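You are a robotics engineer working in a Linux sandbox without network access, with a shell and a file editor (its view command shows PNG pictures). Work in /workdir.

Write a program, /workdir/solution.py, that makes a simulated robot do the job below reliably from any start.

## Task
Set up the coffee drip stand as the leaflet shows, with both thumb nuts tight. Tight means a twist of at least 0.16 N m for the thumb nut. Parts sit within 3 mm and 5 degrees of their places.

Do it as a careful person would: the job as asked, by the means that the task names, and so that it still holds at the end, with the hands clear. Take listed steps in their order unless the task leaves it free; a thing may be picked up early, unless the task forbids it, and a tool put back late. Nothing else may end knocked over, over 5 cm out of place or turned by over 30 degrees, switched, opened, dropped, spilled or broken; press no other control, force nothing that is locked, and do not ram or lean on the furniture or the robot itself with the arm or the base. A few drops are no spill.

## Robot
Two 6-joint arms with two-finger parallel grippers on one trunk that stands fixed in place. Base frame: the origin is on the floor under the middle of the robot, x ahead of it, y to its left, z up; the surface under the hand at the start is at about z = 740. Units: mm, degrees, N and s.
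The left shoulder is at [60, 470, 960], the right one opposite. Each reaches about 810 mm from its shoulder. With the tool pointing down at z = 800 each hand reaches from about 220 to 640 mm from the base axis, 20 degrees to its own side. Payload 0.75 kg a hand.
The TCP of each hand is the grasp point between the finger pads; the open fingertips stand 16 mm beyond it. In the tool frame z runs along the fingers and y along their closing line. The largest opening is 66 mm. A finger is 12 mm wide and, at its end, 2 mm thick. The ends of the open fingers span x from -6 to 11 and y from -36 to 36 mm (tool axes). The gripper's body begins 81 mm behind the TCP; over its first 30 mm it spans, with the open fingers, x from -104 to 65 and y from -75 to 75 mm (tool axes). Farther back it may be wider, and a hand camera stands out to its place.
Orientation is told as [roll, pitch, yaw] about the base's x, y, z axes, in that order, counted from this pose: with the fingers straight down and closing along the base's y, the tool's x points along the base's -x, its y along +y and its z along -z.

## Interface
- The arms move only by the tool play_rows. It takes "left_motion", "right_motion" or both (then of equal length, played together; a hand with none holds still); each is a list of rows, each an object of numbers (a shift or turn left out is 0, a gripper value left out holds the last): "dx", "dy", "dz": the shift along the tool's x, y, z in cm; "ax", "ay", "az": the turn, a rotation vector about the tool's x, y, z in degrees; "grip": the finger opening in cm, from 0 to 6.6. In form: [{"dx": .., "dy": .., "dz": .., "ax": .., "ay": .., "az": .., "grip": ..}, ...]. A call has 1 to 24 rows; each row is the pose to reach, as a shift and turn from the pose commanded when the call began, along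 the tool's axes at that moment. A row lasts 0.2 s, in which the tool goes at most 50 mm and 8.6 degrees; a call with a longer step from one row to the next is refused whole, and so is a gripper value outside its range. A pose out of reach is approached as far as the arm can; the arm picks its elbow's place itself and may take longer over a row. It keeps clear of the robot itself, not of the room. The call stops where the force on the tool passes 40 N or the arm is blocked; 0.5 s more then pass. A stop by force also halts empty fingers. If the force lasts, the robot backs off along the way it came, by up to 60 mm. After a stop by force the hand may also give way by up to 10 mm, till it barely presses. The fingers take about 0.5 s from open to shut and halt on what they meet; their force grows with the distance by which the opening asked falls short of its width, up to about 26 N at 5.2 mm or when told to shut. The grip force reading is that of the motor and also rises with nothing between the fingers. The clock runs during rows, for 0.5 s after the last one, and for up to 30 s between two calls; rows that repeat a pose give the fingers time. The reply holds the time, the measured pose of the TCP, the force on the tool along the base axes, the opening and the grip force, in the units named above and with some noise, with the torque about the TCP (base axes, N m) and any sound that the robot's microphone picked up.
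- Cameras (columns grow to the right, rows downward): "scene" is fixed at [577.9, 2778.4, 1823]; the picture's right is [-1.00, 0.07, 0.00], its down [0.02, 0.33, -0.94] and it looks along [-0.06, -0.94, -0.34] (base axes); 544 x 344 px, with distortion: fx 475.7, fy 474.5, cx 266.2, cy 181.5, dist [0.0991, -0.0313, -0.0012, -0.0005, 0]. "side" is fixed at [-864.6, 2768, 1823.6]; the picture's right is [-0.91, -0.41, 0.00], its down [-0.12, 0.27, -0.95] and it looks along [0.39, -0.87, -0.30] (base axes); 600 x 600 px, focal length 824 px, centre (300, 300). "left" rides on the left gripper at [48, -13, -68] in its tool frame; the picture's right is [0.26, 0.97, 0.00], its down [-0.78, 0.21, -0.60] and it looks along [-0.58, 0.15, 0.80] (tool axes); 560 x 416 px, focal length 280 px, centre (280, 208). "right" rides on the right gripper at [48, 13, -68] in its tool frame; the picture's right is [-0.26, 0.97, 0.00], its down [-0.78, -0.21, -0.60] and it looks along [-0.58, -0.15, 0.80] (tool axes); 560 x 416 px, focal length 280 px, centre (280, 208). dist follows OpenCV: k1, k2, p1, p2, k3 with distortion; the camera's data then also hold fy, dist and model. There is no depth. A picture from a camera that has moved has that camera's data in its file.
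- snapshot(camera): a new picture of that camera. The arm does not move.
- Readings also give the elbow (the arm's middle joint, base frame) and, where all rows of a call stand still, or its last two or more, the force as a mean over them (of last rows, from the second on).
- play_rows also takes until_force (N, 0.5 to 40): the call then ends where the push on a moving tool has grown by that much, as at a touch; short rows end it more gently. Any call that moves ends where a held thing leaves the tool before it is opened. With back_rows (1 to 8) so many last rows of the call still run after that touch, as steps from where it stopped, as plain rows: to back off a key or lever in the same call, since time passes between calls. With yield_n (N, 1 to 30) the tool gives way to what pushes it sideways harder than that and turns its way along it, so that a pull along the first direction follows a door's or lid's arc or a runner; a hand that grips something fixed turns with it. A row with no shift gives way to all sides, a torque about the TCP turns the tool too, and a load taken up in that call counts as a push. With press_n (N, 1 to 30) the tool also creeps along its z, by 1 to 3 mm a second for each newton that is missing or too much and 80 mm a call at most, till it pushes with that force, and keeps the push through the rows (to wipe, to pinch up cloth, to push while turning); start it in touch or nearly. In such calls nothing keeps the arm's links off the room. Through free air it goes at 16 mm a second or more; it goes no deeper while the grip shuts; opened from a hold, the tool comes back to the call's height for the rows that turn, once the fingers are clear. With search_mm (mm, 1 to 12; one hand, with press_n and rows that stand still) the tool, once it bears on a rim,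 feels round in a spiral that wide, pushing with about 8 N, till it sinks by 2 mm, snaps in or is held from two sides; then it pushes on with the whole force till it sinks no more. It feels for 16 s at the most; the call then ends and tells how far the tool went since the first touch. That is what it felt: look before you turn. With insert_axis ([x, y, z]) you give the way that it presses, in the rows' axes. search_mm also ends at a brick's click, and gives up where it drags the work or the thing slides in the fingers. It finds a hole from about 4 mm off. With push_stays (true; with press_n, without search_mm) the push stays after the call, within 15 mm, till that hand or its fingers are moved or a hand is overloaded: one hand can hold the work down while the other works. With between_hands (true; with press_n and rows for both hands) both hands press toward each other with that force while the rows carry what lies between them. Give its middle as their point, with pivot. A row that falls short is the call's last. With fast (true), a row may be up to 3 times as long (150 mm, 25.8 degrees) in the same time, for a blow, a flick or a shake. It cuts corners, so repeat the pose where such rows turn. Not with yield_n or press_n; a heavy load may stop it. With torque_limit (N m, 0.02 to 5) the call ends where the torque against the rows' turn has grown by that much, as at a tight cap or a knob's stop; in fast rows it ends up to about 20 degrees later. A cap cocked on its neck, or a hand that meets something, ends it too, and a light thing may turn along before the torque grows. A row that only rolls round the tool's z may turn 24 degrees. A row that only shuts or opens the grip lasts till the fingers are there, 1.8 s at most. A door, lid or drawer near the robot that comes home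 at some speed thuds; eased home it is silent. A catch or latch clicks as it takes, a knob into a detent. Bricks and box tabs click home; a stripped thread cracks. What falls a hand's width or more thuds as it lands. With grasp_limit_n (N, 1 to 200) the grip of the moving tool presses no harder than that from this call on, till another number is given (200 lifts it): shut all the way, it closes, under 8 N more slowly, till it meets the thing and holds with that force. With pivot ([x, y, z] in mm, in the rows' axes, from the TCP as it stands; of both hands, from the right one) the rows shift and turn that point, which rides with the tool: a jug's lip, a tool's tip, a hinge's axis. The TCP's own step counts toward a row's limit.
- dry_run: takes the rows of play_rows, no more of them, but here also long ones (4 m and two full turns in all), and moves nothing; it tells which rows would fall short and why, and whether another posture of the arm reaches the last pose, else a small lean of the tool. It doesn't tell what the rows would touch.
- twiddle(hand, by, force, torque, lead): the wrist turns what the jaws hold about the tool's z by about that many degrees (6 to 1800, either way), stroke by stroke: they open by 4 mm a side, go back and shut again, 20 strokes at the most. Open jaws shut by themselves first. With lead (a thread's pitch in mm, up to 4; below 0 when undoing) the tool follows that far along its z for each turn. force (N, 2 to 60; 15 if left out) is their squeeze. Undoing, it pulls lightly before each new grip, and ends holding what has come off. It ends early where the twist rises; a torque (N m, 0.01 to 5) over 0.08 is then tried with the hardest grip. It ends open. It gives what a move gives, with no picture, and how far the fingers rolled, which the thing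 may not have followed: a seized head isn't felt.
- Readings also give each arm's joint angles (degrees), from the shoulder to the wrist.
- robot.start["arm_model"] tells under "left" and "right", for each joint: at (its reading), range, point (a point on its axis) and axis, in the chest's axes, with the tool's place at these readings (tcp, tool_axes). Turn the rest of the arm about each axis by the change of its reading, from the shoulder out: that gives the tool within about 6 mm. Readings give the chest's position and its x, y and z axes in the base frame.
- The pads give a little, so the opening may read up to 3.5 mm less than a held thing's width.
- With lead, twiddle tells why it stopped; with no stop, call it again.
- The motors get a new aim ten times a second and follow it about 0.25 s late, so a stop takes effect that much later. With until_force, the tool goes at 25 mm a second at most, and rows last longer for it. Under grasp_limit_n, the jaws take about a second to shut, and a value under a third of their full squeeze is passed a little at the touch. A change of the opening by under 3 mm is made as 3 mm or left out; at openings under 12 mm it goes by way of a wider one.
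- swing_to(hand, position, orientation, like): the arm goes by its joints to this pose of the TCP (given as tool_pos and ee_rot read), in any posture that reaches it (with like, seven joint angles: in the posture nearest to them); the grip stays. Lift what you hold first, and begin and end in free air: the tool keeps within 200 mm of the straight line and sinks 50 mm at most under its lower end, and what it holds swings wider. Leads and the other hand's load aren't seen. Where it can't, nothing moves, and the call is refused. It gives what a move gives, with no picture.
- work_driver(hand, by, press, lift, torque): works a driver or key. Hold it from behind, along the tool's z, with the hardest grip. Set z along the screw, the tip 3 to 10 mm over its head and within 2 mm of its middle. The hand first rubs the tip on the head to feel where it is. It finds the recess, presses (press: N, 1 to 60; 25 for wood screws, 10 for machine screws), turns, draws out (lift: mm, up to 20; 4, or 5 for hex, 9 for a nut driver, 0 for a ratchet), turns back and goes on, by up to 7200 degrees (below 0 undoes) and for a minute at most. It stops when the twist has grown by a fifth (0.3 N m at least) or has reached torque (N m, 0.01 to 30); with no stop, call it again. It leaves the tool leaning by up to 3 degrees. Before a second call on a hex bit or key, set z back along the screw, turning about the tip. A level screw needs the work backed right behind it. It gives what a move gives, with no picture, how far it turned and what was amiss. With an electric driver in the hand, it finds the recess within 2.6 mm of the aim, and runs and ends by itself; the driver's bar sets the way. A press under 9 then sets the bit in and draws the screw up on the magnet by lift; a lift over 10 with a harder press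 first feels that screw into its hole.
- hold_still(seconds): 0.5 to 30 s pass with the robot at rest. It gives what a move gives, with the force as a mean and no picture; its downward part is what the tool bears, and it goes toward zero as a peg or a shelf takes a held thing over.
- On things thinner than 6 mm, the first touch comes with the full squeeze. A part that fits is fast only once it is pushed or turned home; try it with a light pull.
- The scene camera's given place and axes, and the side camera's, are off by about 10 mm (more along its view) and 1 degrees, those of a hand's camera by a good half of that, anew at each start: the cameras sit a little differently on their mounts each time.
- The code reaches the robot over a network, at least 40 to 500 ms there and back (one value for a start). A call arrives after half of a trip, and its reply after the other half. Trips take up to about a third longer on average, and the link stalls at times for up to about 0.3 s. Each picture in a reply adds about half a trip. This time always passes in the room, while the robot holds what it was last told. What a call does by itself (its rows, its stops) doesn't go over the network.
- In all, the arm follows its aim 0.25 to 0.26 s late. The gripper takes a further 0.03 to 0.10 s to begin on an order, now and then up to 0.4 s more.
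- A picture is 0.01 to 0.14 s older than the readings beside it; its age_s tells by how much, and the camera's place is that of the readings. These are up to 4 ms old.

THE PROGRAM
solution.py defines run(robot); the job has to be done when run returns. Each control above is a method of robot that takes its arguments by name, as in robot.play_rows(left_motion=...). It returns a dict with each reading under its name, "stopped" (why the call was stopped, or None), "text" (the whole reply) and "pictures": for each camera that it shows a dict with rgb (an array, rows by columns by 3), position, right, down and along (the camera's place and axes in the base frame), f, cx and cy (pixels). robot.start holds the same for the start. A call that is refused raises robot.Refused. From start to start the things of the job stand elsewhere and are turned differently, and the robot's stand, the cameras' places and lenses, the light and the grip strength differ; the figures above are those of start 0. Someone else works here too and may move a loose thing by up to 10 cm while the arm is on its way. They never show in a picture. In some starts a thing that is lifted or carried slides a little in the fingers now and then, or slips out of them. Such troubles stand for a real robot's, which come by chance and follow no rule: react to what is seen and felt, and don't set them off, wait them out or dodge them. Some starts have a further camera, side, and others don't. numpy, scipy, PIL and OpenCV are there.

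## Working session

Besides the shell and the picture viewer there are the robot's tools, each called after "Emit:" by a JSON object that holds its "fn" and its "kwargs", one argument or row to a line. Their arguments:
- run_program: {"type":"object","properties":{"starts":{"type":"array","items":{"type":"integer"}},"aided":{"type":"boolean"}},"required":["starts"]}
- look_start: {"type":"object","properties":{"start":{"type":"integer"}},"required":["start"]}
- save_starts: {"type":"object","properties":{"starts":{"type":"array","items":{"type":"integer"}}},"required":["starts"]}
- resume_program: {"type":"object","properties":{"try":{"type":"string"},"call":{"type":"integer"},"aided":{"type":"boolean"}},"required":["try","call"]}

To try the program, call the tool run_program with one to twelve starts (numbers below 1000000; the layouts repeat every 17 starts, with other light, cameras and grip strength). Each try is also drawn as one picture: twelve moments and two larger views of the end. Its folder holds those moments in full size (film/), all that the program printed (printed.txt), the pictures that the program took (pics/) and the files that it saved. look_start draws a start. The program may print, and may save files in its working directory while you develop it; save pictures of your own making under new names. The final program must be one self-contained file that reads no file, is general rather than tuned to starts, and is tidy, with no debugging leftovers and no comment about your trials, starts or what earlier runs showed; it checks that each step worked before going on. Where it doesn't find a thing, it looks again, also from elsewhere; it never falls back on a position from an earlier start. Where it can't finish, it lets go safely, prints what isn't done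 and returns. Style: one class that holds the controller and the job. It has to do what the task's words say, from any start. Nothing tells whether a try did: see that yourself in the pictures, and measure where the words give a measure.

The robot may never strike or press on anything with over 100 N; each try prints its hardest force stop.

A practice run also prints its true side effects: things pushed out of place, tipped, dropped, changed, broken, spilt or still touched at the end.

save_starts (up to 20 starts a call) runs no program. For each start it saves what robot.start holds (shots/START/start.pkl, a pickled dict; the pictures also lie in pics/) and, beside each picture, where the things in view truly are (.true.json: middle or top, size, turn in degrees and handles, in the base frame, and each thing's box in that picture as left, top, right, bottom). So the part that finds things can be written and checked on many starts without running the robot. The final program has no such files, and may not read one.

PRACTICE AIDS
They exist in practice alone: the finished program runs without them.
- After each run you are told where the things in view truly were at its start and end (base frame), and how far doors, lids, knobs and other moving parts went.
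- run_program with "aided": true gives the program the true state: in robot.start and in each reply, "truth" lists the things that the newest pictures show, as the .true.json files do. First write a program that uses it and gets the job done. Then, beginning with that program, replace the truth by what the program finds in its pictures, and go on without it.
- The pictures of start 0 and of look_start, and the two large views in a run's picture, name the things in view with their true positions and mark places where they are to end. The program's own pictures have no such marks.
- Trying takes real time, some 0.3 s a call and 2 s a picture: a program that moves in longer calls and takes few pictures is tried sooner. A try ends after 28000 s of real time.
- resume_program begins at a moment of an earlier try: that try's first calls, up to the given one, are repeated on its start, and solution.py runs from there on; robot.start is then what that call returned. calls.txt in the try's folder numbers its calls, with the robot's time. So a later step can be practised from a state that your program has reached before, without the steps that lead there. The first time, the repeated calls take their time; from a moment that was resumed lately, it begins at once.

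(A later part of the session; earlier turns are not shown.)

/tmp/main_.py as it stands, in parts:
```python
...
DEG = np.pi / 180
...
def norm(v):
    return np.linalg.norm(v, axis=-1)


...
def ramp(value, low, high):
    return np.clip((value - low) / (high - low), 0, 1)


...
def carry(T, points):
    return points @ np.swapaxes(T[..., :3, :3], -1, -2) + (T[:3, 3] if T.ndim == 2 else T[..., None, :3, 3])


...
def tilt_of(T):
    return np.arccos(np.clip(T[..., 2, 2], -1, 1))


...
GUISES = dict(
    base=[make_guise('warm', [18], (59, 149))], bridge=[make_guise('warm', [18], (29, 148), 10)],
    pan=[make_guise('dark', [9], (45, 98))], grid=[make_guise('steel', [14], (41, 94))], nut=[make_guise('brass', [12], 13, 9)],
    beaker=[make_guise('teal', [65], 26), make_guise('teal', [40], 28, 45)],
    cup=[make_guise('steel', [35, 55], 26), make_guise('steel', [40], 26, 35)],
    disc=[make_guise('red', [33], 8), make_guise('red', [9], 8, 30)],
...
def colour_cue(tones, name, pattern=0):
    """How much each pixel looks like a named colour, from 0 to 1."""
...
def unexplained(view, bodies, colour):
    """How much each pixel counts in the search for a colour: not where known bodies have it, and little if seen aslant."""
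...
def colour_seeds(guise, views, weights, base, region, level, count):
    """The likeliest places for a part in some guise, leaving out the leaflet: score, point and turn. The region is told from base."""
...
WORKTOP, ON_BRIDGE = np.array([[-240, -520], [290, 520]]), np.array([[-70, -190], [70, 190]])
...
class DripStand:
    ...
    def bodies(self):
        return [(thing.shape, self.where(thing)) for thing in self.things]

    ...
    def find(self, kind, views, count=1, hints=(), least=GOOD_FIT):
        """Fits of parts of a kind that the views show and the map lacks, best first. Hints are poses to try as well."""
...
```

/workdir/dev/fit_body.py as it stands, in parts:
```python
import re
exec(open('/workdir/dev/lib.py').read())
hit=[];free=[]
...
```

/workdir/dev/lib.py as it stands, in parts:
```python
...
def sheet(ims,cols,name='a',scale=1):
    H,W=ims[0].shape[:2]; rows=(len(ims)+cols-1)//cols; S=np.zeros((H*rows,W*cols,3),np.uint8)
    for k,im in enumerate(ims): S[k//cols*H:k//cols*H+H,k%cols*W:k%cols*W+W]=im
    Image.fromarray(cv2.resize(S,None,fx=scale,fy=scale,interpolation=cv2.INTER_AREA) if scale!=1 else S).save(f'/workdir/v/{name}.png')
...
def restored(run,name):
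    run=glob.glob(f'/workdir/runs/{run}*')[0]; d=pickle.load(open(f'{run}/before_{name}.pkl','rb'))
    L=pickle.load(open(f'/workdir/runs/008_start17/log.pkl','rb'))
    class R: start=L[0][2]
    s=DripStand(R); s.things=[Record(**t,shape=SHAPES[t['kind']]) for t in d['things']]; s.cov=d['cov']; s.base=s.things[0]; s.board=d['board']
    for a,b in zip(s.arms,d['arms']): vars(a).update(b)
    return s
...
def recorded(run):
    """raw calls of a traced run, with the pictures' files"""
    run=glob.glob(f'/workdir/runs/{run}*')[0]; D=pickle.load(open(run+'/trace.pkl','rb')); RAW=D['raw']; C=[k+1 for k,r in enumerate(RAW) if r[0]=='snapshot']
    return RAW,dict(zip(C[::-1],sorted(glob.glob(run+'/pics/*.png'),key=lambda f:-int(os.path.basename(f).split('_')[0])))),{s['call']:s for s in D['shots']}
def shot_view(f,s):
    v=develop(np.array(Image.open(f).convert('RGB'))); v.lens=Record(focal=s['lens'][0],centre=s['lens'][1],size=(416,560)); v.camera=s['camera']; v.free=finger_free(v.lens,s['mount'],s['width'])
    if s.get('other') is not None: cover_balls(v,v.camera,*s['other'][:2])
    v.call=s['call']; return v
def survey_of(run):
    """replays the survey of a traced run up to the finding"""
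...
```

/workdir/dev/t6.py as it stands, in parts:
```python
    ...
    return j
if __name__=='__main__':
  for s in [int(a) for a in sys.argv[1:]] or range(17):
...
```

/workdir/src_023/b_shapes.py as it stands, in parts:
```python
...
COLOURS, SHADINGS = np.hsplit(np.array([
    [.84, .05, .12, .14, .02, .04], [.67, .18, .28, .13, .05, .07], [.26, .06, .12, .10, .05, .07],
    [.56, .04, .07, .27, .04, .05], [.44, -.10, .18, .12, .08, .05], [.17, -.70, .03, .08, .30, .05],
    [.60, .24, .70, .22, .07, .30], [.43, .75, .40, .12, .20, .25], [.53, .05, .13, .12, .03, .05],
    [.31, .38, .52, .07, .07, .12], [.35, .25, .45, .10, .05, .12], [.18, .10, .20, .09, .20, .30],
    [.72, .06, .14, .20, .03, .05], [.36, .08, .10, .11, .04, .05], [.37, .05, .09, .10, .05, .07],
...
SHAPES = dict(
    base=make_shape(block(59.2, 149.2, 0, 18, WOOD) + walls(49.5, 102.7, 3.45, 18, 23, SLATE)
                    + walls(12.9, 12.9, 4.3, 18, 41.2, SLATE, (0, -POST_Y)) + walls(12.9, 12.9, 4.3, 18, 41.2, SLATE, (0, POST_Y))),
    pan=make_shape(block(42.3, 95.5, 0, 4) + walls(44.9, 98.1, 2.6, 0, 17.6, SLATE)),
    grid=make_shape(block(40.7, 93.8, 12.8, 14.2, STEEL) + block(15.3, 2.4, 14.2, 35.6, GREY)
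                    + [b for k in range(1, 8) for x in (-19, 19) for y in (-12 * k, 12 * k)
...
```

View /workdir/v/a.png

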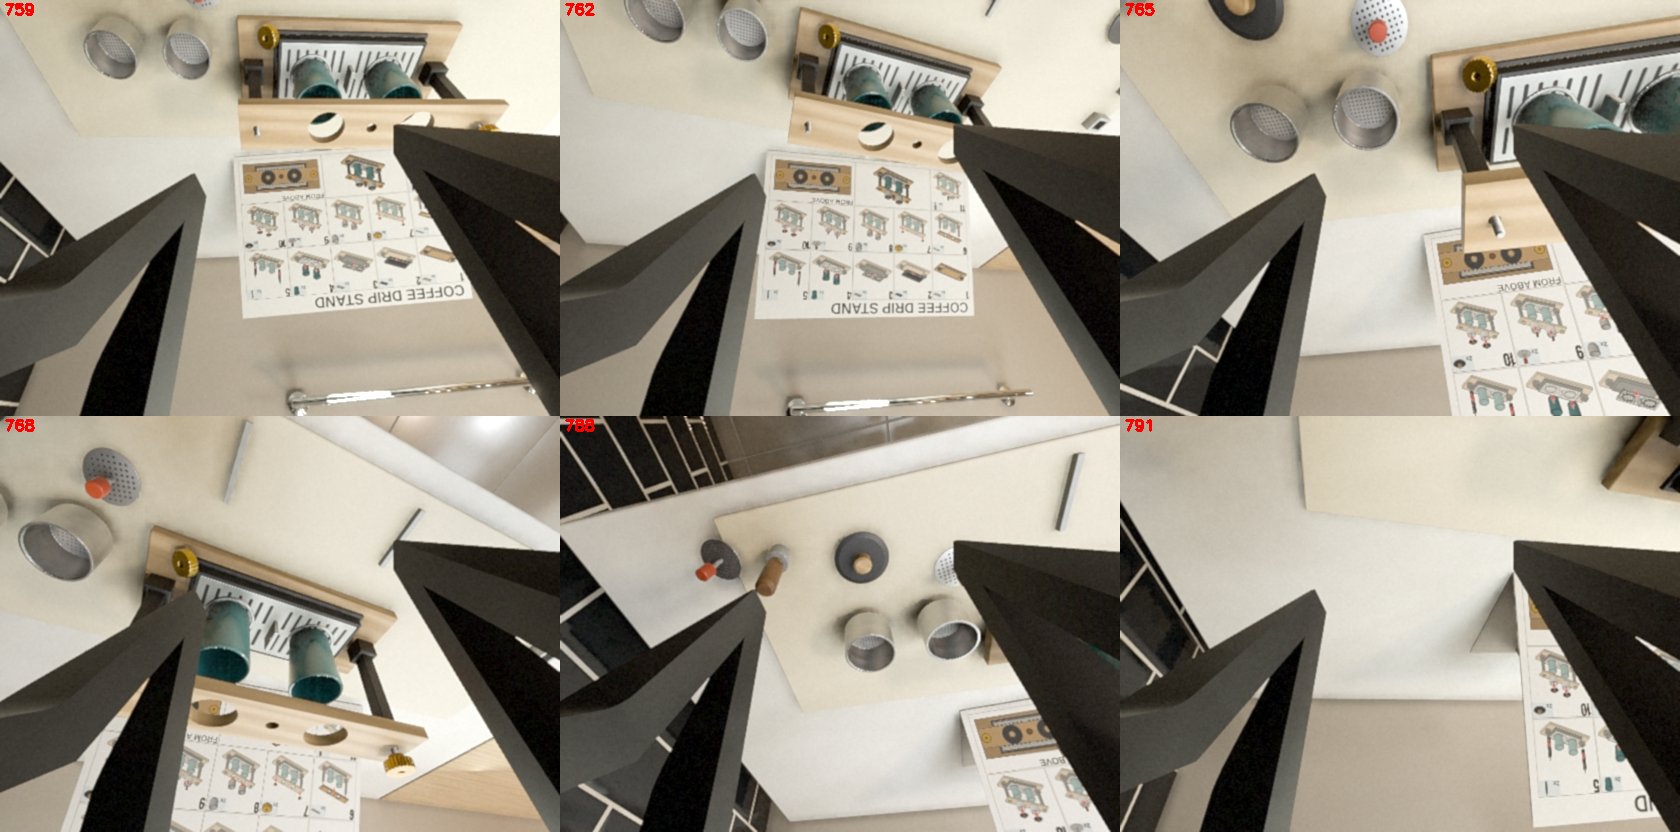

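```bash
cd /workdir; cat src/d_finding.py; cat dev/lib.py
```

```text
# ---------------------------------------------------------------- finding parts by colour

BOARD_Z = 748.
BOARD, COUNTER_EDGE = np.array([[-190, -430], [130, 430]]), -215
CELL = 2.
# The tilts at which parts come to rest.
RESTS = dict(beaker=(85.7, 180), cup=(90, 180), disc=(115.8, 180), lid=(139.9, 180), nut=(42.4, 90, 180), brush=(90,), post=(90,))


def make_guise(colour, heights, extent, key=None):
    """How a part may show: its tell-tale colour, the heights and half the extent of that, and how far up the part's axis it lies."""
    return Record(colour=colour, heights=heights, extent=extent, key=key or np.mean(heights))


# Each kind as it shows standing, and fallen over.
GUISES = dict(
    base=[make_guise('warm', [18], (59, 149))], bridge=[make_guise('warm', [18], (29, 148), 10)],
    pan=[make_guise('dark', [9], (45, 98))], grid=[make_guise('steel', [14], (41, 94))], nut=[make_guise('brass', [12], 13, 9)],
    beaker=[make_guise('teal', [65], 26), make_guise('teal', [40], 28, 45)],
    cup=[make_guise('steel', [35, 55], 26), make_guise('steel', [40], 26, 35)],
    disc=[make_guise('red', [33], 8), make_guise('red', [9], 8, 30)],
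    lid=[make_guise('dark', [9], 28), make_guise('dark', [20], 25, 5)],
    post=[make_guise('dark', [40, 80, 120], 8), make_guise('dark', [10], (8, 65), 65)],
    brush=[make_guise('brown', [45, 70], 9), make_guise('brown', [11], (9, 24), 54)])


def colour_cue(tones, name, pattern=0):
    """How much each pixel looks like a named colour, from 0 to 1."""
    light, redness, yellowness = np.moveaxis(tones, -1, 0)
    warmth = redness + yellowness / 2
    return dict(warm=ramp(warmth, .15, .23) * ramp(light, .15, .3), brass=ramp(yellowness, .2, .5) * ramp(redness, .55, .45),
                teal=ramp(redness, -.02, -.22), red=ramp(redness, .4, .55), brown=ramp(warmth, .32, .5) * ramp(light, .55, .45),
                dark=ramp(light, .58, .44) * ramp(np.abs(redness), .27, .18),
                steel=np.maximum(ramp(light, .75, .55), pattern) * ramp(warmth, .25, .19))[name]


def lattice(columns, rows):
    return np.indices((columns, rows)).T.reshape(-1, 2)


def mosaic(views, cues, weights, region, height):
    """The mean of the cues over all views, laid onto a level plane."""
    size = tuple(np.int32((region[1] - region[0]) / CELL))
    total = 0
    for view, cue, weight in zip(views, cues, weights):
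        K = np.c_[np.eye(3, 2) * view.lens.focal, [*view.lens.centre, 1]]
        H = K @ inv(view.camera)[:3] @ [[CELL, 0, region[0][X]], [0, CELL, region[0][Y]], [0, 0, height], [0, 0, 1]]
        total = total + cv2.warpPerspective(np.float32(np.dstack([cue * weight, weight])), H, size, flags=cv2.WARP_INVERSE_MAP | cv2.INTER_LINEAR)
    return total[..., 0] / (total[..., 1] + .05)


def unexplained(view, bodies, colour):
    """How much each pixel counts in the search for a colour: not where known bodies have it, and little if seen aslant."""
    size = np.array(view.free.shape[::-1])
    rays = rays_of(view.lens, view.camera, 4 * lattice(*size // 4) + 1.5)
    tones = COLOURS[trace(bodies, view.camera[:3, 3], rays)[1]].reshape(-1, size[X] // 4, 3)
    known = cv2.dilate(np.uint8(colour_cue(tones, colour) > .1), np.ones((3, 3), np.uint8))
    return view.free * cv2.resize((1 - known) * ramp(-rays[:, Z], .4, 1).reshape(known.shape) ** 2, tuple(size))


def colour_seeds(guise, views, weights, base, region, level, count):
    """The likeliest places for a part in some guise, leaving out the leaflet: score, point and turn. The region is told from base."""
    heights, extent = guise.heights, guise.extent
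    cues = [colour_cue(view.soft, guise.colour, view.pattern) for view in views]
    plan = np.mean([mosaic(views, cues, weights, base + region, level + height) for height in heights], 0)
    reach = int((norm(np.ravel(extent)) + 12) / CELL)
    cells = CELL * (np.indices((2 * reach + 1,) * 2).T - reach)
    yaws, scores = np.arange(-90, 90, 5 if np.ndim(extent) else 180) * DEG, []
    for yaw in yaws:
        beyond = (np.abs(cells @ turn(Z, yaw)[:2, :2]) - extent).max(2) if np.ndim(extent) else norm(cells) - extent
        inside, around = beyond < 0, (beyond > 3) & (beyond < 12)
        scores.append(cv2.filter2D(plan, -1, inside / inside.sum() - .8 * around / around.sum(), borderType=cv2.BORDER_CONSTANT))
    best, seeds = np.max(scores, 0), []
    x, y = (region[0] + CELL * np.indices(best.shape[::-1]).T).transpose(2, 0, 1)
    best[(x > 158) & (np.abs(y) < x + 130) | (x < COUNTER_EDGE)] = -1
    for _ in range(count):
        row, column = np.unravel_index(best.argmax(), best.shape)
        point = np.r_[base + [x[row, column], y[row, column]], level + np.mean(heights)]
        seeds.append((best[row, column], point, yaws[np.argmax([score[row, column] for score in scores])]))
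        cv2.circle(best, (int(column), int(row)), int((np.min(extent) + 10) / CELL), -1, -1)
    return seeds


def guesses(shape, key, tilt, point, yaw, floor):
    """Poses of a part that rests on a floor, tilted to any side, with the height key of its axis over a point."""
    towards = turn(Z, np.arange(0, 360, 30 if tilt % 180 else 360) * DEG)
    R = turn(Z, yaw) @ towards @ turn(X, tilt * DEG) @ (np.swapaxes(towards, 1, 2) if tilt < 30 else np.eye(3))
    T = pose(point - key * R[..., Z], R)
    return shifted(T, np.outer(floor - carry(T, shape.points)[..., Z].min(1), UP))


def colour_patch(view, bodies, middle, radius):
    """Rays of a view round a place, with the odds on each for every stuff against what the known bodies would show."""
    centre, depth = project(view.lens, view.camera, middle)
    pixels = centre + view.lens.focal * radius / max(depth, radius) * (lattice(49, 49) / 24 - 1)
    free, tones = uncovered(view, pixels), sample(view.tones, pixels[None])[0]
    rays = rays_of(view.lens, view.camera, pixels[free])
    far, stuff, _ = trace(bodies, view.camera[:3, 3], rays)
    likely = -3.5 * np.log(1 + (((tones[free, None] - COLOURS) / SHADINGS) ** 2).sum(-1) / 4) - np.log(SHADINGS.prod(1))
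    likely[:, STEEL] += 4 * sample(view.pattern, pixels[None])[0, free]
    return Record(eye=view.camera[:3, 3], rays=rays, far=far, odds=np.tanh((likely - likely[np.arange(len(rays)), stuff, None]) / 3))


def backing(patches, shape, T):
    """How far the colours bear out a pose: the sum of the odds over all rays that would meet the part, and their mean."""
    odds = []
    for patch in patches:
        far, stuff, _ = trace([(shape, T)], patch.eye, patch.rays)
        odds.extend(patch.odds[far < patch.far, stuff[far < patch.far]])
    return sum(odds), sum(odds) / (len(odds) + 5)


def swaying(shape, T, size):
    """Turns six even draws into a twist that moves a part's outline by about so many mm."""
    return lever(-T[:3, :3] @ shape.middle) @ axes_of(T) * np.r_[np.full(3, size), np.minimum(size * shape.sway, 25 * DEG)]


def climb(patches, shape, T):
    """Moves a pose, free in all directions, to where the colours bear it out best."""
    for size, draws in zip((14, 11, 8, 6, 4, 3), DRAWS[:288].reshape(6, -1, 6)):
        twists = draws @ swaying(shape, T, size / 1.2).T
        T = nudge(T, twists[np.argsort([backing(patches, shape, moved)[0] for moved in nudge(T, twists)])[-7:]].mean(0))
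    return T


def beyond_board(point):
    """How far a point, told from the stand's base, lies outside the board's edges."""
    return (np.abs(point[..., :2] - BOARD.mean(0)) - (BOARD[1] - BOARD.mean(0))).max(-1)


import pickle,time,glob,sys,json,os
for f in sorted(glob.glob('/workdir/src/[a-y]_*.py')): SRC=globals().get('SRC','')+open(f).read()
open('/tmp/main_.py','w').write(SRC); exec(compile(SRC,'/tmp/main_.py','exec'))
from PIL import Image
np.set_printoptions(precision=2,suppress=True,linewidth=200)
def sheet(ims,cols,name='a',scale=1):
    H,W=ims[0].shape[:2]; rows=(len(ims)+cols-1)//cols; S=np.zeros((H*rows,W*cols,3),np.uint8)
    for k,im in enumerate(ims): S[k//cols*H:k//cols*H+H,k%cols*W:k%cols*W+W]=im
    Image.fromarray(cv2.resize(S,None,fx=scale,fy=scale,interpolation=cv2.INTER_AREA) if scale!=1 else S).save(f'/workdir/v/{name}.png')
def shown(image): return np.uint8(255*np.clip(image/1.1,0,1)**.7)
KIND={'drip pan':'pan','drip grid':'grid','stand bridge':'bridge','coffee brush':'brush','coffee beaker':'beaker','filter cup':'cup','press disc':'disc','filter lid':'lid','stand post':'post','thumb nut':'nut'}
BASES={**{s:(510,-35) for s in range(17)},0:(460,15),3:(460,15),1:(560,15),12:(560,15),16:(560,15),2:(560,-35),4:(510,-85),6:(610,-35),11:(510,-135)}
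def layout(s):
    T={}
    for f in glob.glob(f'/workdir/shots/{s%17}/pics/000_*.true.json'):
        L=json.load(open(f)); L=L.get('things',L) if isinstance(L,dict) else L
        for t in L:
            if t['name'] in KIND: T[(KIND[t['name']],tuple(t['centre']))]=t
    return [dict(t,kind=k) for (k,c),t in sorted(T.items())]
def nominal(side): return pose([47.4,-12.3*side,-67.8],Rotation.from_euler('ZXZ',[-90-14.83*side,36.64,180],True).as_matrix())
LENS=Record(focal=279.8,centre=np.array([279.5,207.5]))
def load(run,NV=2):
    L=pickle.load(open(f'/workdir/runs/{run}/log.pkl','rb'))
    class R: start=L[0][2]
    j=DripStand(R); views=[]
    for n,kw,rep in L[1:]:
        if n=='snapshot':
            R.snapshot=lambda camera:rep; R.hold_still=lambda seconds:j.reply; v=j.snap(j.arms[kw['camera']=='right']); v.truth=rep.get('truth'); views.append(v)
        elif 'left_tool_pos' in rep: j.note(rep)
    for a in j.arms:
        V=[v for v in views if v.arm is a][:NV]
        a.mount,q=fit_mount(V,a.mount); a.mq=q
    return j,views
def overlay(j,v,fits=None,k=1,camera=None):
    im=cv2.resize(shown(v.image),None,fx=k,fy=k,interpolation=cv2.INTER_CUBIC); B=j.bodies(); C=v.camera if camera is None else camera
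    for i,t in enumerate(j.things):
        e=visible_edges(v,C,B,i)
        if len(e.points)<6: continue
        u=project(v.lens,C,carry(B[i][1],e.points))[0]; off,w,_=measure_edges(v,C,B[i][1],e,1.5)
        for a,o,ww in zip(u,off,w): cv2.circle(im,tuple(int(x) for x in((a+.5)*k-.5)*8),4*k//2+2,(0,255,0) if ww>0 and abs(o)<1 else (255,0,255),-1,cv2.LINE_AA,3)
    return im
def true_pose(t):
    h=SHAPES[t['kind']].high[2]/2; return pose([*t['centre'][:2],t['centre'][2]-h],turn(Z,(t['yaw']+90)*DEG))
def crop(j,v,point,half=45,k=4,raw=False):
    u=project(v.lens,v.camera,np.array([point],float))[0][0].round().astype(int)
    im=cv2.resize(shown(v.image),None,fx=k,fy=k,interpolation=cv2.INTER_CUBIC) if raw else overlay(j,v,k=k)
    im=np.pad(im,((half*k,)*2,(half*k,)*2,(0,0))); u=np.clip(u,0,[559,415])*k
    return im[u[1]:u[1]+2*half*k,u[0]:u[0]+2*half*k]
def truth_map(s,run=None):
    j,V=load(run or f'008_start{s}')
    j.add_thing('base',pose([*BASES[s%17],748]),spread([1,1,.1],[.02,.02,.1]))
    for t in layout(s):
        if not t['tilt']:
            T=true_pose(t); T[2,3]=756 if t['kind']=='bridge' else 748
            j.add_thing(t['kind'],T,spread([.3,.3,.05],[.05,.05,.3]))
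            if t['kind'] in('post','brush'): j.add_thing(dict(post='holder',brush='stand')[t['kind']],T,spread([.3,.3,.05],[.05,.05,.3]))
    for v in V+V: j.absorb(v)
    return j,V
def restored(run,name):
    run=glob.glob(f'/workdir/runs/{run}*')[0]; d=pickle.load(open(f'{run}/before_{name}.pkl','rb'))
    L=pickle.load(open(f'/workdir/runs/008_start17/log.pkl','rb'))
    class R: start=L[0][2]
    s=DripStand(R); s.things=[Record(**t,shape=SHAPES[t['kind']]) for t in d['things']]; s.cov=d['cov']; s.base=s.things[0]; s.board=d['board']
    for a,b in zip(s.arms,d['arms']): vars(a).update(b)
    return s
def why(j,arm,t,T,w,room,own=None):
    """what limits a tool pose"""
    qs=[j.joints_for(arm,at) for at in (T,shifted(T,rise_of(t.kind)*UP),backed(T,50))]
    bad=[f'q{k}={q[k]/DEG:.0f}@{n}' for n,q in enumerate(qs) for k in range(6) if not JOINT_LOW[k]<q[k]<JOINT_HIGH[k]]
    hit=(9,)
    for way in(0,12,25,50):
        c,r,wa=arm_balls(arm.side,backed(T,way)[None],opened(np.array(w),room)[None])
        for nm,b in [('fix',(FIXTURES,j.board))]+[(x.kind,(x.shape,x.pose)) for x in j.things if x is not t]+([('own',(t.shape,own))] if own is not None else []):
            g=(gaps([b],c,r+wa+5)-r)[0]; k=(g/wa).argmin(); hit=min(hit,((g/wa)[k],nm,k,g[k]))
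    return f'{hit[1]}#{hit[2]}:{hit[3]:.1f} q={np.int32(qs[0]/DEG)} '+' '.join(bad)
def recorded(run):
    """raw calls of a traced run, with the pictures' files"""
    run=glob.glob(f'/workdir/runs/{run}*')[0]; D=pickle.load(open(run+'/trace.pkl','rb')); RAW=D['raw']; C=[k+1 for k,r in enumerate(RAW) if r[0]=='snapshot']
    return RAW,dict(zip(C[::-1],sorted(glob.glob(run+'/pics/*.png'),key=lambda f:-int(os.path.basename(f).split('_')[0])))),{s['call']:s for s in D['shots']}
def shot_view(f,s):
    v=develop(np.array(Image.open(f).convert('RGB'))); v.lens=Record(focal=s['lens'][0],centre=s['lens'][1],size=(416,560)); v.camera=s['camera']; v.free=finger_free(v.lens,s['mount'],s['width'])
    if s.get('other') is not None: cover_balls(v,v.camera,*s['other'][:2])
    v.call=s['call']; return v
def survey_of(run):
    """replays the survey of a traced run up to the finding"""
    RAW,PIC,S=recorded(run); d=pickle.load(open(glob.glob(f'/workdir/runs/{run}*')[0]+'/before_pan.pkl','rb'))
    L=pickle.load(open(f'/workdir/runs/008_start17/log.pkl','rb'))
    class R: start=L[0][2]
    j=DripStand(R); views=[]; truth={}
    for a,b in zip(j.arms,d['arms']): a.mount=b['mount']
    j.base=j.add_thing('base',pose([*d['board'][:2,3],BOARD_Z]),spread([12,12,.3],[.02,.02,1.5]))
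    for c,(n,kw,rep) in enumerate(RAW[:48],1):
        if n=='snapshot' and c in S and len(S[c]['things'])==1:
            arm=j.arms[kw['camera']=='right']; arm.lens=Record(focal=S[c]['lens'][0],centre=S[c]['lens'][1],size=(416,560))
            R.snapshot=lambda camera:dict(pictures={camera:dict(rgb=np.array(Image.open(PIC[c]).convert('RGB')))}); R.hold_still=lambda seconds:j.reply
            v=j.snap(arm); v.call=c; views.append(v); j.absorb(v)
            for t in rep.get('truth') or []: truth[t['name'],tuple(t['centre'])]=dict(t,kind=KIND.get(t['name']))
        elif 'left_tool_pos' in rep: j.note(rep)
    j.board=j.base.pose
    return j,views,[t for t in truth.values() if t['kind']]
```

```bash
cd /workdir; cat > dev/t15.py <<'E'
"""usage: t15.py run kind call... : replays find on recorded views"""
exec(open('/workdir/dev/lib.py').read())
def replay(run,calls):
    RAW,PIC,S=recorded(run); j=restored(run,'pan'); s=S[calls[-1]]
    j.things=[Record(kind=k,pose=T,shape=SHAPES[k],holder=None,placed=T[2,3]>760) for k,T,_ in s['things']]; j.base=j.things[0]
    return j,[shot_view(PIC[c],S[c]) for c in calls]
if __name__=='__main__':
    j,V=replay(sys.argv[1],[int(c) for c in sys.argv[3:]]); kind=sys.argv[2]
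    known=j.bodies(); W=[unexplained(v,known,GUISES[kind][0].colour) for v in V]
    for lev in (748,766):
        print(lev,[(round(float(a),2),b) for a,b,c in colour_seeds(GUISES[kind][0],V,W,j.board[:2,3],WORKTOP,lev,4)])
    for f in j.find(kind,V,1,(),.1): print(f.quality,carry(f.pose,SHAPES[kind].middle),tilt_of(f.pose)/DEG)
    sheet([np.uint8(np.dstack([w*255,colour_cue(v.soft,GUISES[kind][0].colour,v.pattern)*255,0*w])) for v,w in zip(V,W)],3)
E
python3 dev/t15.py 023_start108 nut 759 762 765; grep -n "COLOURS\b" -A6 src/b_shapes.py | head -40
```

```text
748 [(0.3, array([ 573.73, -128.79,  760.  ])), (0.11, array([ 645.73, -158.79,  760.  ])), (0.1, array([ 607.73, -158.79,  760.  ])), (0.09, array([ 557.73, -266.79,  760.  ]))]
766 [(0.27, array([ 567.73, -130.79,  778.  ])), (0.1, array([ 635.73, -158.79,  778.  ])), (0.09, array([ 549.73, -262.79,  778.  ])), (0.09, array([765.73,  11.21, 778.  ]))]
5:COLOURS, SHADINGS = np.hsplit(np.array([
6-    [.84, .05, .12, .14, .02, .04], [.67, .18, .28, .13, .05, .07], [.26, .06, .12, .10, .05, .07],
7-    [.56, .04, .07, .27, .04, .05], [.44, -.10, .18, .12, .08, .05], [.17, -.70, .03, .08, .30, .05],
8-    [.60, .24, .70, .22, .07, .30], [.43, .75, .40, .12, .20, .25], [.53, .05, .13, .12, .03, .05],
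9-    [.31, .38, .52, .07, .07, .12], [.35, .25, .45, .10, .05, .12], [.18, .10, .20, .09, .20, .30],
10-    [.72, .06, .14, .20, .03, .05], [.36, .08, .10, .11, .04, .05], [.37, .05, .09, .10, .05, .07],
11-    [.18, .12, .21, .09, .07, .14]]), 2)
--
13:FLANKS = np.array([{WOOD: SHADE, SLATE: SOOT}.get(stuff, stuff) for stuff in range(len(COLOURS))])
14-
15-
16-def block(x, y, low, high, stuff=SLATE, at=(0, 0)):
17-    return [(at[0] - x, at[0] + x, at[1] - y, at[1] + y, low, high, stuff)]
18-
19-
```

View /workdir/v/a.png

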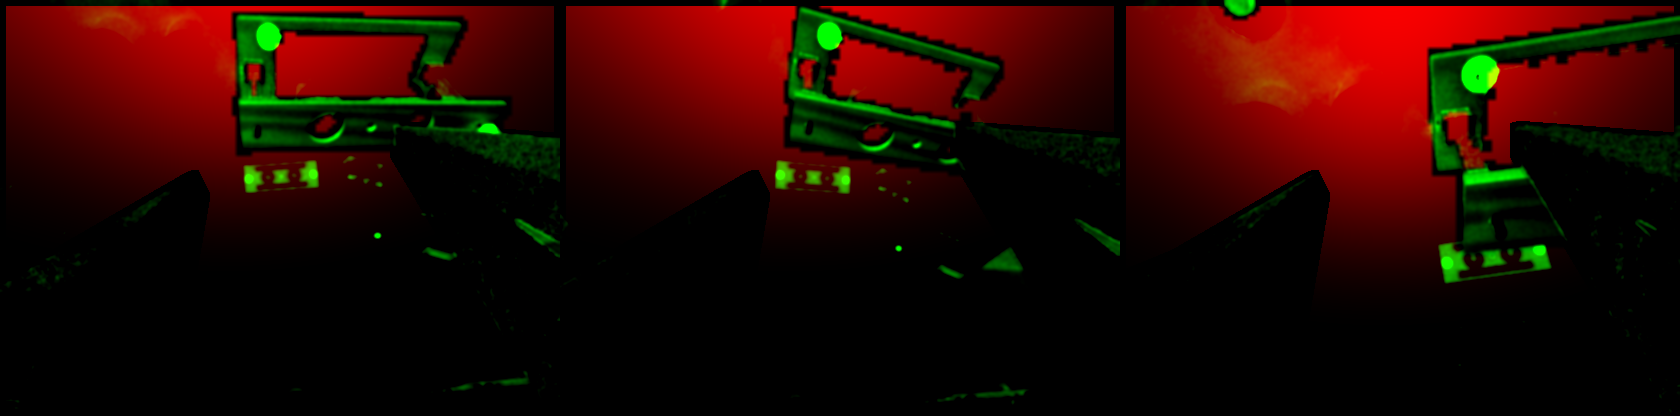

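```bash
cd /workdir; head -12 src/b_shapes.py | cut -c1-200; grep -n "def trace" -A28 src/b_shapes.py; python3 - <<'E'
exec(open('/workdir/dev/lib.py').read())
for n in 'warm brass teal red brown dark steel'.split(): print(n,colour_cue(COLOURS,n))
E
head -30 dev/t3.py; head -30 dev/t12.py; cat dev/par.sh
```

```text
# ---------------------------------------------------------------- shapes

GROUND, WOOD, BLACK, STEEL, TEAL, DEEP, BRASS, RED, GREY, BROWN, SHADE, SLOT, SHINY, BORE, SLATE, SOOT = range(16)
# Each stuff's brightness, red over green and green over blue, and then how much these vary.
COLOURS, SHADINGS = np.hsplit(np.array([
    [.84, .05, .12, .14, .02, .04], [.67, .18, .28, .13, .05, .07], [.26, .06, .12, .10, .05, .07],
    [.56, .04, .07, .27, .04, .05], [.44, -.10, .18, .12, .08, .05], [.17, -.70, .03, .08, .30, .05],
    [.60, .24, .70, .22, .07, .30], [.43, .75, .40, .12, .20, .25], [.53, .05, .13, .12, .03, .05],
    [.31, .38, .52, .07, .07, .12], [.35, .25, .45, .10, .05, .12], [.18, .10, .20, .09, .20, .30],
    [.72, .06, .14, .20, .03, .05], [.36, .08, .10, .11, .04, .05], [.37, .05, .09, .10, .05, .07],
    [.18, .12, .21, .09, .07, .14]]), 2)
# The upright faces of a box are darker than its top.
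136:def trace(bodies, eye, rays):
137-    """Range, stuff and number of the body that each ray meets first. bodies are pairs of shape and pose."""
138-    far, stuff, who = np.full(len(rays), np.inf), np.full(len(rays), GROUND), np.full(len(rays), -1)
139-    for k, (shape, T) in enumerate(bodies):
140-        middle = carry(T, shape.middle) - eye
141-        i = np.flatnonzero(middle @ middle - (rays @ middle) ** 2 < shape.radius ** 2)
142-        if len(i):
143-            t, met = cast(shape, carry(inv(T), eye), rays[i] @ T[:3, :3])
144-            first = t < far[i]
145-            far[i[first]], stuff[i[first]], who[i[first]] = t[first], met[first], k
146-    return far, stuff, who
147-
148-
149-def distance(shape, points):
150-    """Distance of points in the shape's own frame from it; below zero inside its boxes."""
151-    gap = np.full(len(points), np.inf)
152-    for box in shape.blocks[shape.blocks[:, 6] != SLOT]:
153-        out = np.maximum(box[0:6:2] - points, points - box[1:6:2])
154-        gap = np.minimum(gap, norm(np.maximum(out, 0)) + np.minimum(out.max(1), 0))
155-    for x, y, r in shape.holes:
156-        gap = np.maximum(gap, r - np.hypot(points[:, X] - x, points[:, Y] - y))
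157-    for x, y, r0, z0, r1, z1, _ in shape.cones:
158-        r, z = np.hypot(points[:, X] - x, points[:, Y] - y) - r0, points[:, Z] - z0
159-        along = np.clip((r * (r1 - r0) + z * (z1 - z0)) / ((r1 - r0) ** 2 + (z1 - z0) ** 2), 0, 1)
160-        gap = np.minimum(gap, np.hypot(r - along * (r1 - r0), z - along * (z1 - z0)))
161-    return gap
162-
163-
warm [0.   1.   0.   0.   0.   0.   1.   1.   0.   1.   1.   0.13 0.   0.   0.   0.19]
brass [0.   0.27 0.   0.   0.   0.   1.   0.   0.   1.   0.83 0.   0.   0.   0.   0.03]
teal [0.  0.  0.  0.  0.4 1.  0.  0.  0.  0.  0.  0.  0.  0.  0.  0. ]
red [0. 0. 0. 0. 0. 0. 0. 1. 0. 0. 0. 0. 0. 0. 0. 0.]
brown [0.   0.   0.   0.   0.   0.   0.   1.   0.   1.   0.86 0.   0.   0.   0.   0.  ]
dark [0.   0.   1.   0.14 1.   0.   0.   0.   0.36 0.   0.22 1.   0.   1.   1.   1.  ]
steel [0.   0.   1.   0.95 1.   1.   0.   0.   1.   0.   0.   0.83 0.15 1.   1.   0.42]
"""t3.py runs : the finder on recorded surveys"""
exec(open('/workdir/dev/lib.py').read())
def centre(t): return carry(t.pose,UP*t.shape.high[2]/2)
for run in sys.argv[1:]:
    s=int(run.split('start')[1]); t0=time.time(); out=[]
    if run<'009':
        j,V=load(run); L=layout(s)
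        for v in V: j.absorb(v)
        f=j.find('base',V[:1]); j.base=j.add_thing('base',pose([*f[0].pose[:2,3],748]),spread([12,12,.1],[.02,.02,1.5])); out=[f'base q{f[0].quality:.2f}']
        for v in V: j.absorb(v)
        j.board=j.base.pose
    else:
        j,V,L=survey_of(run)
        k=restored(run,'pan'); k.things=[]; k.base=None; k.board=pose([500,0,BOARD_Z])
        for v in V[:2]:
            u=Record(**vars(v)); u.camera=forward(1,v.q)@v.arm.mount; f=k.find('base',[u]); out.append(f'base:{f[0].quality:.2f}' if f else 'NOBASE')
    for kind,n in COUNTS.items():
        F=j.find(kind,V,n)
        for t,f in zip(j.adopt(kind,F,V),F): t.q=f.quality
        if len(F)<n: out.append(f'MISSING {kind}')
    W=pose([*BASES[s%17],748])@inv(j.base.pose)
    for t in j.things[1:]:
        if t.kind not in COUNTS: continue
        c=carry(W,centre(t)); g=min((l for l in L if l['kind']==t.kind),key=lambda l:norm(l['centre']-c)); e=c-g['centre']; dt=tilt_of(t.pose)/DEG-g['tilt']
        out.append(f"{t.kind[:3]}:{t.q:.2f}"+(f"[{e.round(0)} t{tilt_of(t.pose)/DEG:.0f}/{g['tilt']}]" if norm(e)>5 or abs(dt)>5 else ''))
    print(s,f'{time.time()-t0:.0f}s h{len(j.parts("holder"))}{len(j.parts("stand"))}',*out,flush=True)
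"""t12.py run kind calls : the finder on recorded views, with the map of the last one"""
exec(open('/workdir/dev/lib.py').read())
run,kind=sys.argv[1:3]; calls=[int(c) for c in sys.argv[3:]]
RAW,PIC,S=recorded(run); j=restored(run,'pan'); j.things=[]
for k,T,q in S[calls[-1]]['things']:
    t=j.add_thing(k,T,spread(1,1)); t.placed=k=='base' or T[2,3]>762
j.base=j.things[0]; V=[shot_view(PIC[c],S[c]) for c in calls]
print([(t['centre'],t['tilt']) for t in S[calls[0]]['truth'] or [] if KIND.get(t['name'])==kind])
for W in [[v] for v in V]+[V]:
    t0=time.time(); F=j.find(kind,W,1,least=.2); print([v.call for v in W],[(round(f.quality,2),carry(f.pose,f.shape.middle),round(tilt_of(f.pose)/DEG)) for f in F],f'{time.time()-t0:.0f}s')
for f in F: j.add_thing(kind,f.pose,spread(1,1))
sheet([overlay(j,v) for v in V],min(3,len(V)))
#!/bin/bash
# par.sh script args... : splits the args over two processes
s=$1; shift; a=(); b=(); k=0; for x in "$@"; do if ((k++%2)); then b+=($x); else a+=($x); fi; done
export OMP_NUM_THREADS=1 OPENBLAS_NUM_THREADS=1
python3 $s "${a[@]}" > /tmp/o1 2>&1 & sleep 1; python3 $s "${b[@]}" > /tmp/o2 2>&1; wait; cat /tmp/o1 /tmp/o2
```

```bash
cd /workdir; export OMP_NUM_THREADS=1 OPENBLAS_NUM_THREADS=1; cat > dev/t16.py <<'E'
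"""nut seeds on recorded surveys with two brass cues"""
exec(open('/workdir/dev/lib.py').read())
old=colour_cue
def new(tones,name,pattern=0):
    if name!='brass': return old(tones,name,pattern)
    light, redness, yellowness = np.moveaxis(tones, -1, 0)
    return ramp(yellowness,.28,.52)*ramp(redness,.55,.45)
for run in sys.argv[1:]:
    j,V,L=survey_of(run); out=[]
    N=[np.array(t['centre']) for t in L if t['kind']=='nut']
    for colour_cue in (old,new):
        W=[unexplained(v,j.bodies(),'brass') for v in V]
        S=colour_seeds(GUISES['nut'][0],V,W,j.board[:2,3],WORKTOP,748,5)
        out.append(' '.join(f"{a:.2f}{'*' if min(norm((b-n)[:2]) for n in N)<16 else ' '}" for a,b,c in S))
    print(run,' | '.join(out),flush=True)
E
bash dev/par.sh dev/t16.py $(ls runs | grep -E '^02[013]')
```

```text
020_start72 0.66* 0.49* 0.35  0.22  0.22  | 0.59* 0.41* 0.30  0.19  0.17 
020_start78 0.87* 0.76* 0.42  0.41  0.33  | 0.86* 0.71* 0.39  0.31  0.28 
020_start83 0.82* 0.79* 0.40  0.28  0.21  | 0.77* 0.77* 0.33  0.14  0.14 
021_start100 0.80* 0.77* 0.46  0.33  0.27  | 0.78* 0.73* 0.42  0.20  0.19 
021_start85 0.88* 0.82* 0.44  0.36  0.36  | 0.90* 0.81* 0.42  0.26  0.25 
021_start87 0.90* 0.44  0.42* 0.41  0.33  | 0.91* 0.42  0.39* 0.32  0.29 
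021_start91 0.88* 0.86* 0.42  0.30  0.24  | 0.87* 0.83* 0.37  0.18  0.16 
021_start95 0.88* 0.72* 0.43  0.34  0.28  | 0.88* 0.67* 0.38  0.22  0.22 
021_start97 0.84* 0.75* 0.43  0.40  0.34  | 0.84* 0.75* 0.41  0.32  0.29 
023_start102 0.86* 0.81* 0.47  0.37  0.28  | 0.84* 0.79* 0.45  0.29  0.27 
023_start104 0.92* 0.46* 0.45  0.42  0.34  | 0.93* 0.43  0.42* 0.34  0.29 
023_start107 0.87* 0.42  0.41* 0.34  0.28  | 0.82* 0.39  0.33* 0.20  0.16 
023_start111 0.86* 0.71* 0.35  0.28  0.21  | 0.82* 0.66* 0.28  0.14  0.14 
023_start113 0.89* 0.76* 0.40  0.30  0.27  | 0.90* 0.70* 0.37  0.19  0.19 
023_start117 0.79* 0.79* 0.50  0.39  0.29  | 0.78* 0.75* 0.48  0.26  0.20 
020_start74 0.90* 0.82* 0.46  0.40  0.34  | 0.91* 0.81* 0.44  0.33  0.30 
020_start80 0.86* 0.79* 0.43  0.36  0.33  | 0.85* 0.80* 0.40  0.33  0.27 
020_start84 0.88* 0.87* 0.47  0.46  0.31  | 0.88* 0.87* 0.43  0.31  0.24 
021_start101 0.88* 0.87* 0.45  0.45  0.31  | 0.88* 0.88* 0.41  0.30  0.24 
021_start86 0.87* 0.57* 0.45  0.40  0.31  | 0.86* 0.56* 0.44  0.30  0.27 
021_start89 0.79* 0.41* 0.39  0.28  0.28  | 0.74* 0.35  0.33* 0.24  0.20 
021_start93 0.83* 0.77* 0.44  0.37  0.37  | 0.79* 0.76* 0.41  0.33  0.23 
021_start96 0.85* 0.74* 0.35  0.26  0.24  | 0.84* 0.67* 0.31  0.17  0.15 
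021_start99 0.91* 0.64* 0.45  0.33  0.28  | 0.91* 0.54* 0.41  0.22  0.20 
023_start103 0.86* 0.60* 0.44  0.40  0.31  | 0.84* 0.60* 0.43  0.30  0.26 
023_start106 0.77* 0.43* 0.36  0.28  0.27  | 0.73* 0.34* 0.31  0.27  0.19 
023_start108 0.86* 0.85* 0.42  0.33  0.27  | 0.85* 0.83* 0.37  0.21  0.19 
023_start112 0.87* 0.80* 0.41  0.33  0.28  | 0.86* 0.74* 0.35  0.21  0.20 
023_start114 0.85* 0.80* 0.42  0.35  0.31  | 0.81* 0.80* 0.37  0.24  0.23 
023_start118 0.88* 0.85* 0.50  0.46  0.30  | 0.88* 0.85* 0.43  0.35  0.23 
```

```bash
cd /workdir; sed -i 's/brass=ramp(yellowness, .2, .5)/brass=ramp(yellowness, .28, .52)/' src/d_finding.py; python3 dev/t12.py 023_start108 nut 759 762 765; cat src/g_filter.py
```

```text
[([566.0, -144.0, 776.0], 38), ([610.0, 95.0, 922.0], 0)]
[759] [(np.float64(0.59), array([ 561.01, -142.46,  782.5 ]), 24)] 1s
[762] [(np.float64(0.67), array([ 561.55, -142.58,  782.51]), 36)] 1s
[765] [(np.float64(0.7), array([ 563.2 , -142.61,  777.97]), 36)] 1s
[759, 762, 765] [(np.float64(0.7), array([ 563.63, -142.02,  776.57]), 36)] 2s
    # ------------------------------------------------------------ where things are

    def add_states(self, deviations):
        first = len(self.cov)
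        self.cov = np.pad(self.cov, (0, len(deviations)))
        self.cov[first:, first:] = np.diag(deviations ** 2)
        return np.arange(first, len(self.cov))

    def add_thing(self, kind, T, deviations):
        thing = Record(kind=kind, shape=SHAPES[kind], pose=T, holder=None, states=self.add_states(deviations),
                       placed=kind == 'base', misfits=0)
        self.things.append(thing)
        return thing

    def reset(self, thing, T, deviations):
        """Forgets what was known of a thing's pose."""
        thing.pose = inv(self.tool(thing.holder)) @ T if thing.holder else T
        self.cov[thing.states] = self.cov[:, thing.states] = 0
        self.loosen(thing, deviations)

    def loosen(self, thing, deviations):
        """A thing may have moved by so much: about its origin, or if it is held, about the grip and along the tool's axes."""
        A = lever(thing.pose[:3, 3] * bool(thing.holder)) * deviations
        self.cov[np.ix_(thing.states, thing.states)] += A @ A.T

    def stir(self, shift):
        """The stand may have been pushed a little, with all that sits on it."""
        A = np.zeros((len(self.cov), 6))
        for thing in self.things:
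            if thing.placed:
                A[thing.states] = lever(thing.pose[:3, 3] - self.base.pose[:3, 3]) * spread([shift, shift, 0], [0, 0, shift / 3])
        self.cov += A @ A.T

    def forget(self, thing):
        """Takes a thing off the map. It is to be sought again, first where it would have come down."""
        self.hand_over(thing, None)
        self.things = [known for known in self.things if known is not thing]
        sunk = shifted(thing.pose, np.outer(np.arange(0, 400, 2.), -UP))
        self.lost[thing.kind] = sunk[np.argmax(gaps(self.obstacles(), carry(sunk, thing.shape.points[::4]), 2).min(1) < 1)]

    def tool(self, arm, q=None):
        """The true pose of the tool at some joint readings."""
        q = arm.q if q is None else q
        offsets, sag, flange, slack = arm.errors.reshape(4, 6)
        T = forward(arm.side, q + offsets + sag * sagging(arm.side, q)) @ nudge(np.eye(4), flange)
        return pose(T[..., :3, 3] + slack[:3], Rotation.from_rotvec(slack[3:]).as_matrix() @ T[..., :3, :3])

    def joints_for(self, arm, T):
        """The joint readings at which the tool truly has these poses."""
        offsets, sag, flange, slack = arm.errors.reshape(4, 6)
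        T = pose(T[..., :3, 3] - slack[:3], Rotation.from_rotvec(-slack[3:]).as_matrix() @ T[..., :3, :3])
        q = backward(arm.side, T @ inv(nudge(np.eye(4), flange))) - offsets
        return q - sag * sagging(arm.side, q)

    def where(self, thing):
        return self.tool(thing.holder) @ thing.pose if thing.holder else thing.pose

    def bodies(self):
        return [(thing.shape, self.where(thing)) for thing in self.things]

    def tool_sensitivity(self, arm, q, point):
        """How a point that rides on the tool moves with the filter's states."""
        T, J, A = self.tool(arm, q), jacobian(arm.side, q + arm.errors[:6]), np.zeros((6, len(self.cov)))
        A[:, arm.states] = lever(point - T[:3, 3]) @ np.c_[J, J * sagging(arm.side, q), axes_of(T), np.eye(6)]
        return A

    def sensitivity(self, thing):
        """How a thing moves with the filter's states."""
        arm = thing.holder
        A = self.tool_sensitivity(arm, arm.q, self.where(thing)[:3, 3]) if arm else np.zeros((6, len(self.cov)))
        A[:, thing.states] = axes_of(self.tool(arm)) if arm else np.eye(6)
        return A

    def refresh_slack(self, arm, q):
        """The error that the arm's model leaves out is another one in another posture."""
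        kept, states = .98 * np.exp(-norm(q - arm.seen_at) / (25 * DEG)), arm.states[18:]
        arm.errors[18:] *= kept
        arm.seen_at = q
        self.cov[states] *= kept
        self.cov[:, states] *= kept
        self.cov[states, states] += (1 - kept ** 2) * ARM_ERRORS[18:] ** 2

    def hand_over(self, thing, holder):
        """From now on the thing rides on this arm's tool, or with None stands by itself."""
        T, A, change = self.where(thing), self.sensitivity(thing), np.eye(len(self.cov))
        if holder:
            self.refresh_slack(holder, holder.q)
            A = axes_of(self.tool(holder)).T @ (A - self.tool_sensitivity(holder, holder.q, T[:3, 3]))
            T = inv(self.tool(holder)) @ T
            holder.load = thing
        if thing.holder:
            thing.holder.load = None
        change[thing.states] = A
        self.cov = change @ self.cov @ change.T
        thing.pose, thing.holder = T, holder

    def gain(self, cov, A, information):
        """Kalman gain for a measurement of the twist A @ states, and the covariance after it."""
        gain = cov @ A.T @ np.linalg.inv(np.eye(6) + information @ A @ cov @ A.T)
        cov = cov - gain @ information @ A @ cov
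        return gain, (cov + cov.T) / 2

    def correct(self, A, information, evidence):
        gain, self.cov = self.gain(self.cov, A, information)
        step = gain @ evidence
        for arm in self.arms:
            arm.errors += step[arm.states]
        for thing in self.things:
            thing.pose = nudge(thing.pose, step[thing.states])

    def pin(self, thing, T, deviations, support=None):
        """Takes in that a thing has about this pose, on a support or in the room."""
        A, information = self.sensitivity(thing), np.diag(deviations ** -2.)
        if support:
            A = A - lever(T[:3, 3] - support.pose[:3, 3]) @ self.sensitivity(support)
        self.correct(A, information, information @ delta(T, self.where(thing)))

    def snap(self, arm):
        self.note(self.robot.hold_still(seconds=.5))
        view = develop(self.robot.snapshot(camera=arm.name)['pictures'][arm.name]['rgb'])
        view.arm, view.q, view.width, view.lens = arm, arm.q, arm.width, arm.lens
        other = self.other(arm)
        view.other_arm = arm_balls(other.side, self.tool(other), other.width)
        return view

    def camera(self, view):
        return self.tool(view.arm, view.q) @ view.arm.mount

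    def absorb(self, view, only=None, suspect=None):
        """Corrects the map and the arm by a picture. Gives the quality of the fit of each thing that should show in it."""
        arm, fits = view.arm, {}
        view.free = finger_free(view.lens, arm.mount, view.width)
        cover_balls(view, self.camera(view), *view.other_arm[:2])
        self.refresh_slack(arm, view.q)
        view.small = halved(view)
        for thing in sorted(self.things if only is None else only, key=lambda thing: (thing is suspect, -self.prominence(view, thing))):
            fit, A = self.match(view, thing)
            if thing is suspect and not thing.placed and fit.count > 12 and fit.quality < CLEAR_FIT and self.follow(view, thing, fit.quality):
                fit, A = self.match(view, thing)
            if fit.count > 12:
                fits[id(thing)] = fit.quality
                if fit.quality > GOOD_FIT:
                    damping = np.linalg.inv(np.eye(6) + fit.information @ MODEL_ERROR)
                    self.correct(A, damping @ fit.information, damping @ fit.evidence)
        view.camera = self.camera(view)
        return fits

    def match(self, view, thing, T=None, cov=None):
        """Fits a thing in a view, from the map or from a guess. Gives the fit and how it depends on the filter's states."""
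        k, bodies, camera = [known is thing for known in self.things].index(True), self.bodies(), self.camera(view)
        A = self.sensitivity(thing) - self.tool_sensitivity(view.arm, view.q, bodies[k][1][:3, 3])
        near = norm(carry(bodies[k][1], thing.shape.middle) - camera[:3, 3]) < 125
        if T is not None:
            bodies[k] = thing.shape, T
        return align([(view.small if near else view, camera)], bodies, k, A @ self.cov @ A.T + MODEL_ERROR if cov is None else cov), A

    def follow(self, view, thing, quality):
        """Tries whether a thing has slid or tipped, and if the view says so, takes it there."""
        T, fits, size = self.where(thing), [], min(1, 60 / thing.shape.radius)
        frame = self.tool(thing.holder) if thing.holder else pose(carry(T, thing.shape.middle))
        freedom = IN_HAND if thing.holder else spread(1, 1.5)
        swings = (-50, -25, 25, 50) if thing.holder and thing.shape.radius < 35 else ()
        for scale, swing in [(2, 0), (6, 0)] + [(4, swing) for swing in swings]:
            start = frame @ pose(R=turn(Y, swing * DEG)) @ inv(frame) @ T
            grown = np.where(PINCHED & bool(thing.holder), 1, scale) * np.repeat([1, size], 3)
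            about = lever(start[:3, 3] - frame[:3, 3]) @ axes_of(frame) * grown * freedom
            rough = self.match(view, thing, start, about @ about.T)[0]
            fits.append(self.match(view, thing, rough.pose, about @ about.T / 9)[0])
        best = max(fits, key=lambda fit: fit.quality * (fit.count > 12))
        if best.quality < max(quality + .2, .55):
            return False
        self.reset(thing, best.pose, 2 * freedom)
        return True

    def prominence(self, view, thing):
        """How much of a thing should show in a view."""
        pixels, depth = project(view.lens, self.camera(view), carry(self.where(thing), thing.shape.points[::8]))
        return ((depth > 15) & uncovered(view, pixels)).mean() * thing.shape.radius / max(depth.mean(), 60)
```

```bash
cd /workdir; python3 dev/t12.py 023_start108 nut 548 551 554; python3 dev/show.py 023_start108 538 548 551 554 579 596 599 605 609 -n 3
```

```text
[([501.0, 152.0, 755.0], 0), ([413.0, 148.0, 752.0], 56)]
[548] [(np.float64(0.59), array([407.08, 149.61, 751.18]), 55)] 1s
[551] [(np.float64(0.65), array([407.39, 150.  , 751.13]), 39)] 1s
[554] [(np.float64(0.61), array([407.55, 150.95, 750.99]), 31)] 1s
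[548, 551, 554] [(np.float64(0.43), array([407.64, 150.82, 750.53]), 31)] 3s
```

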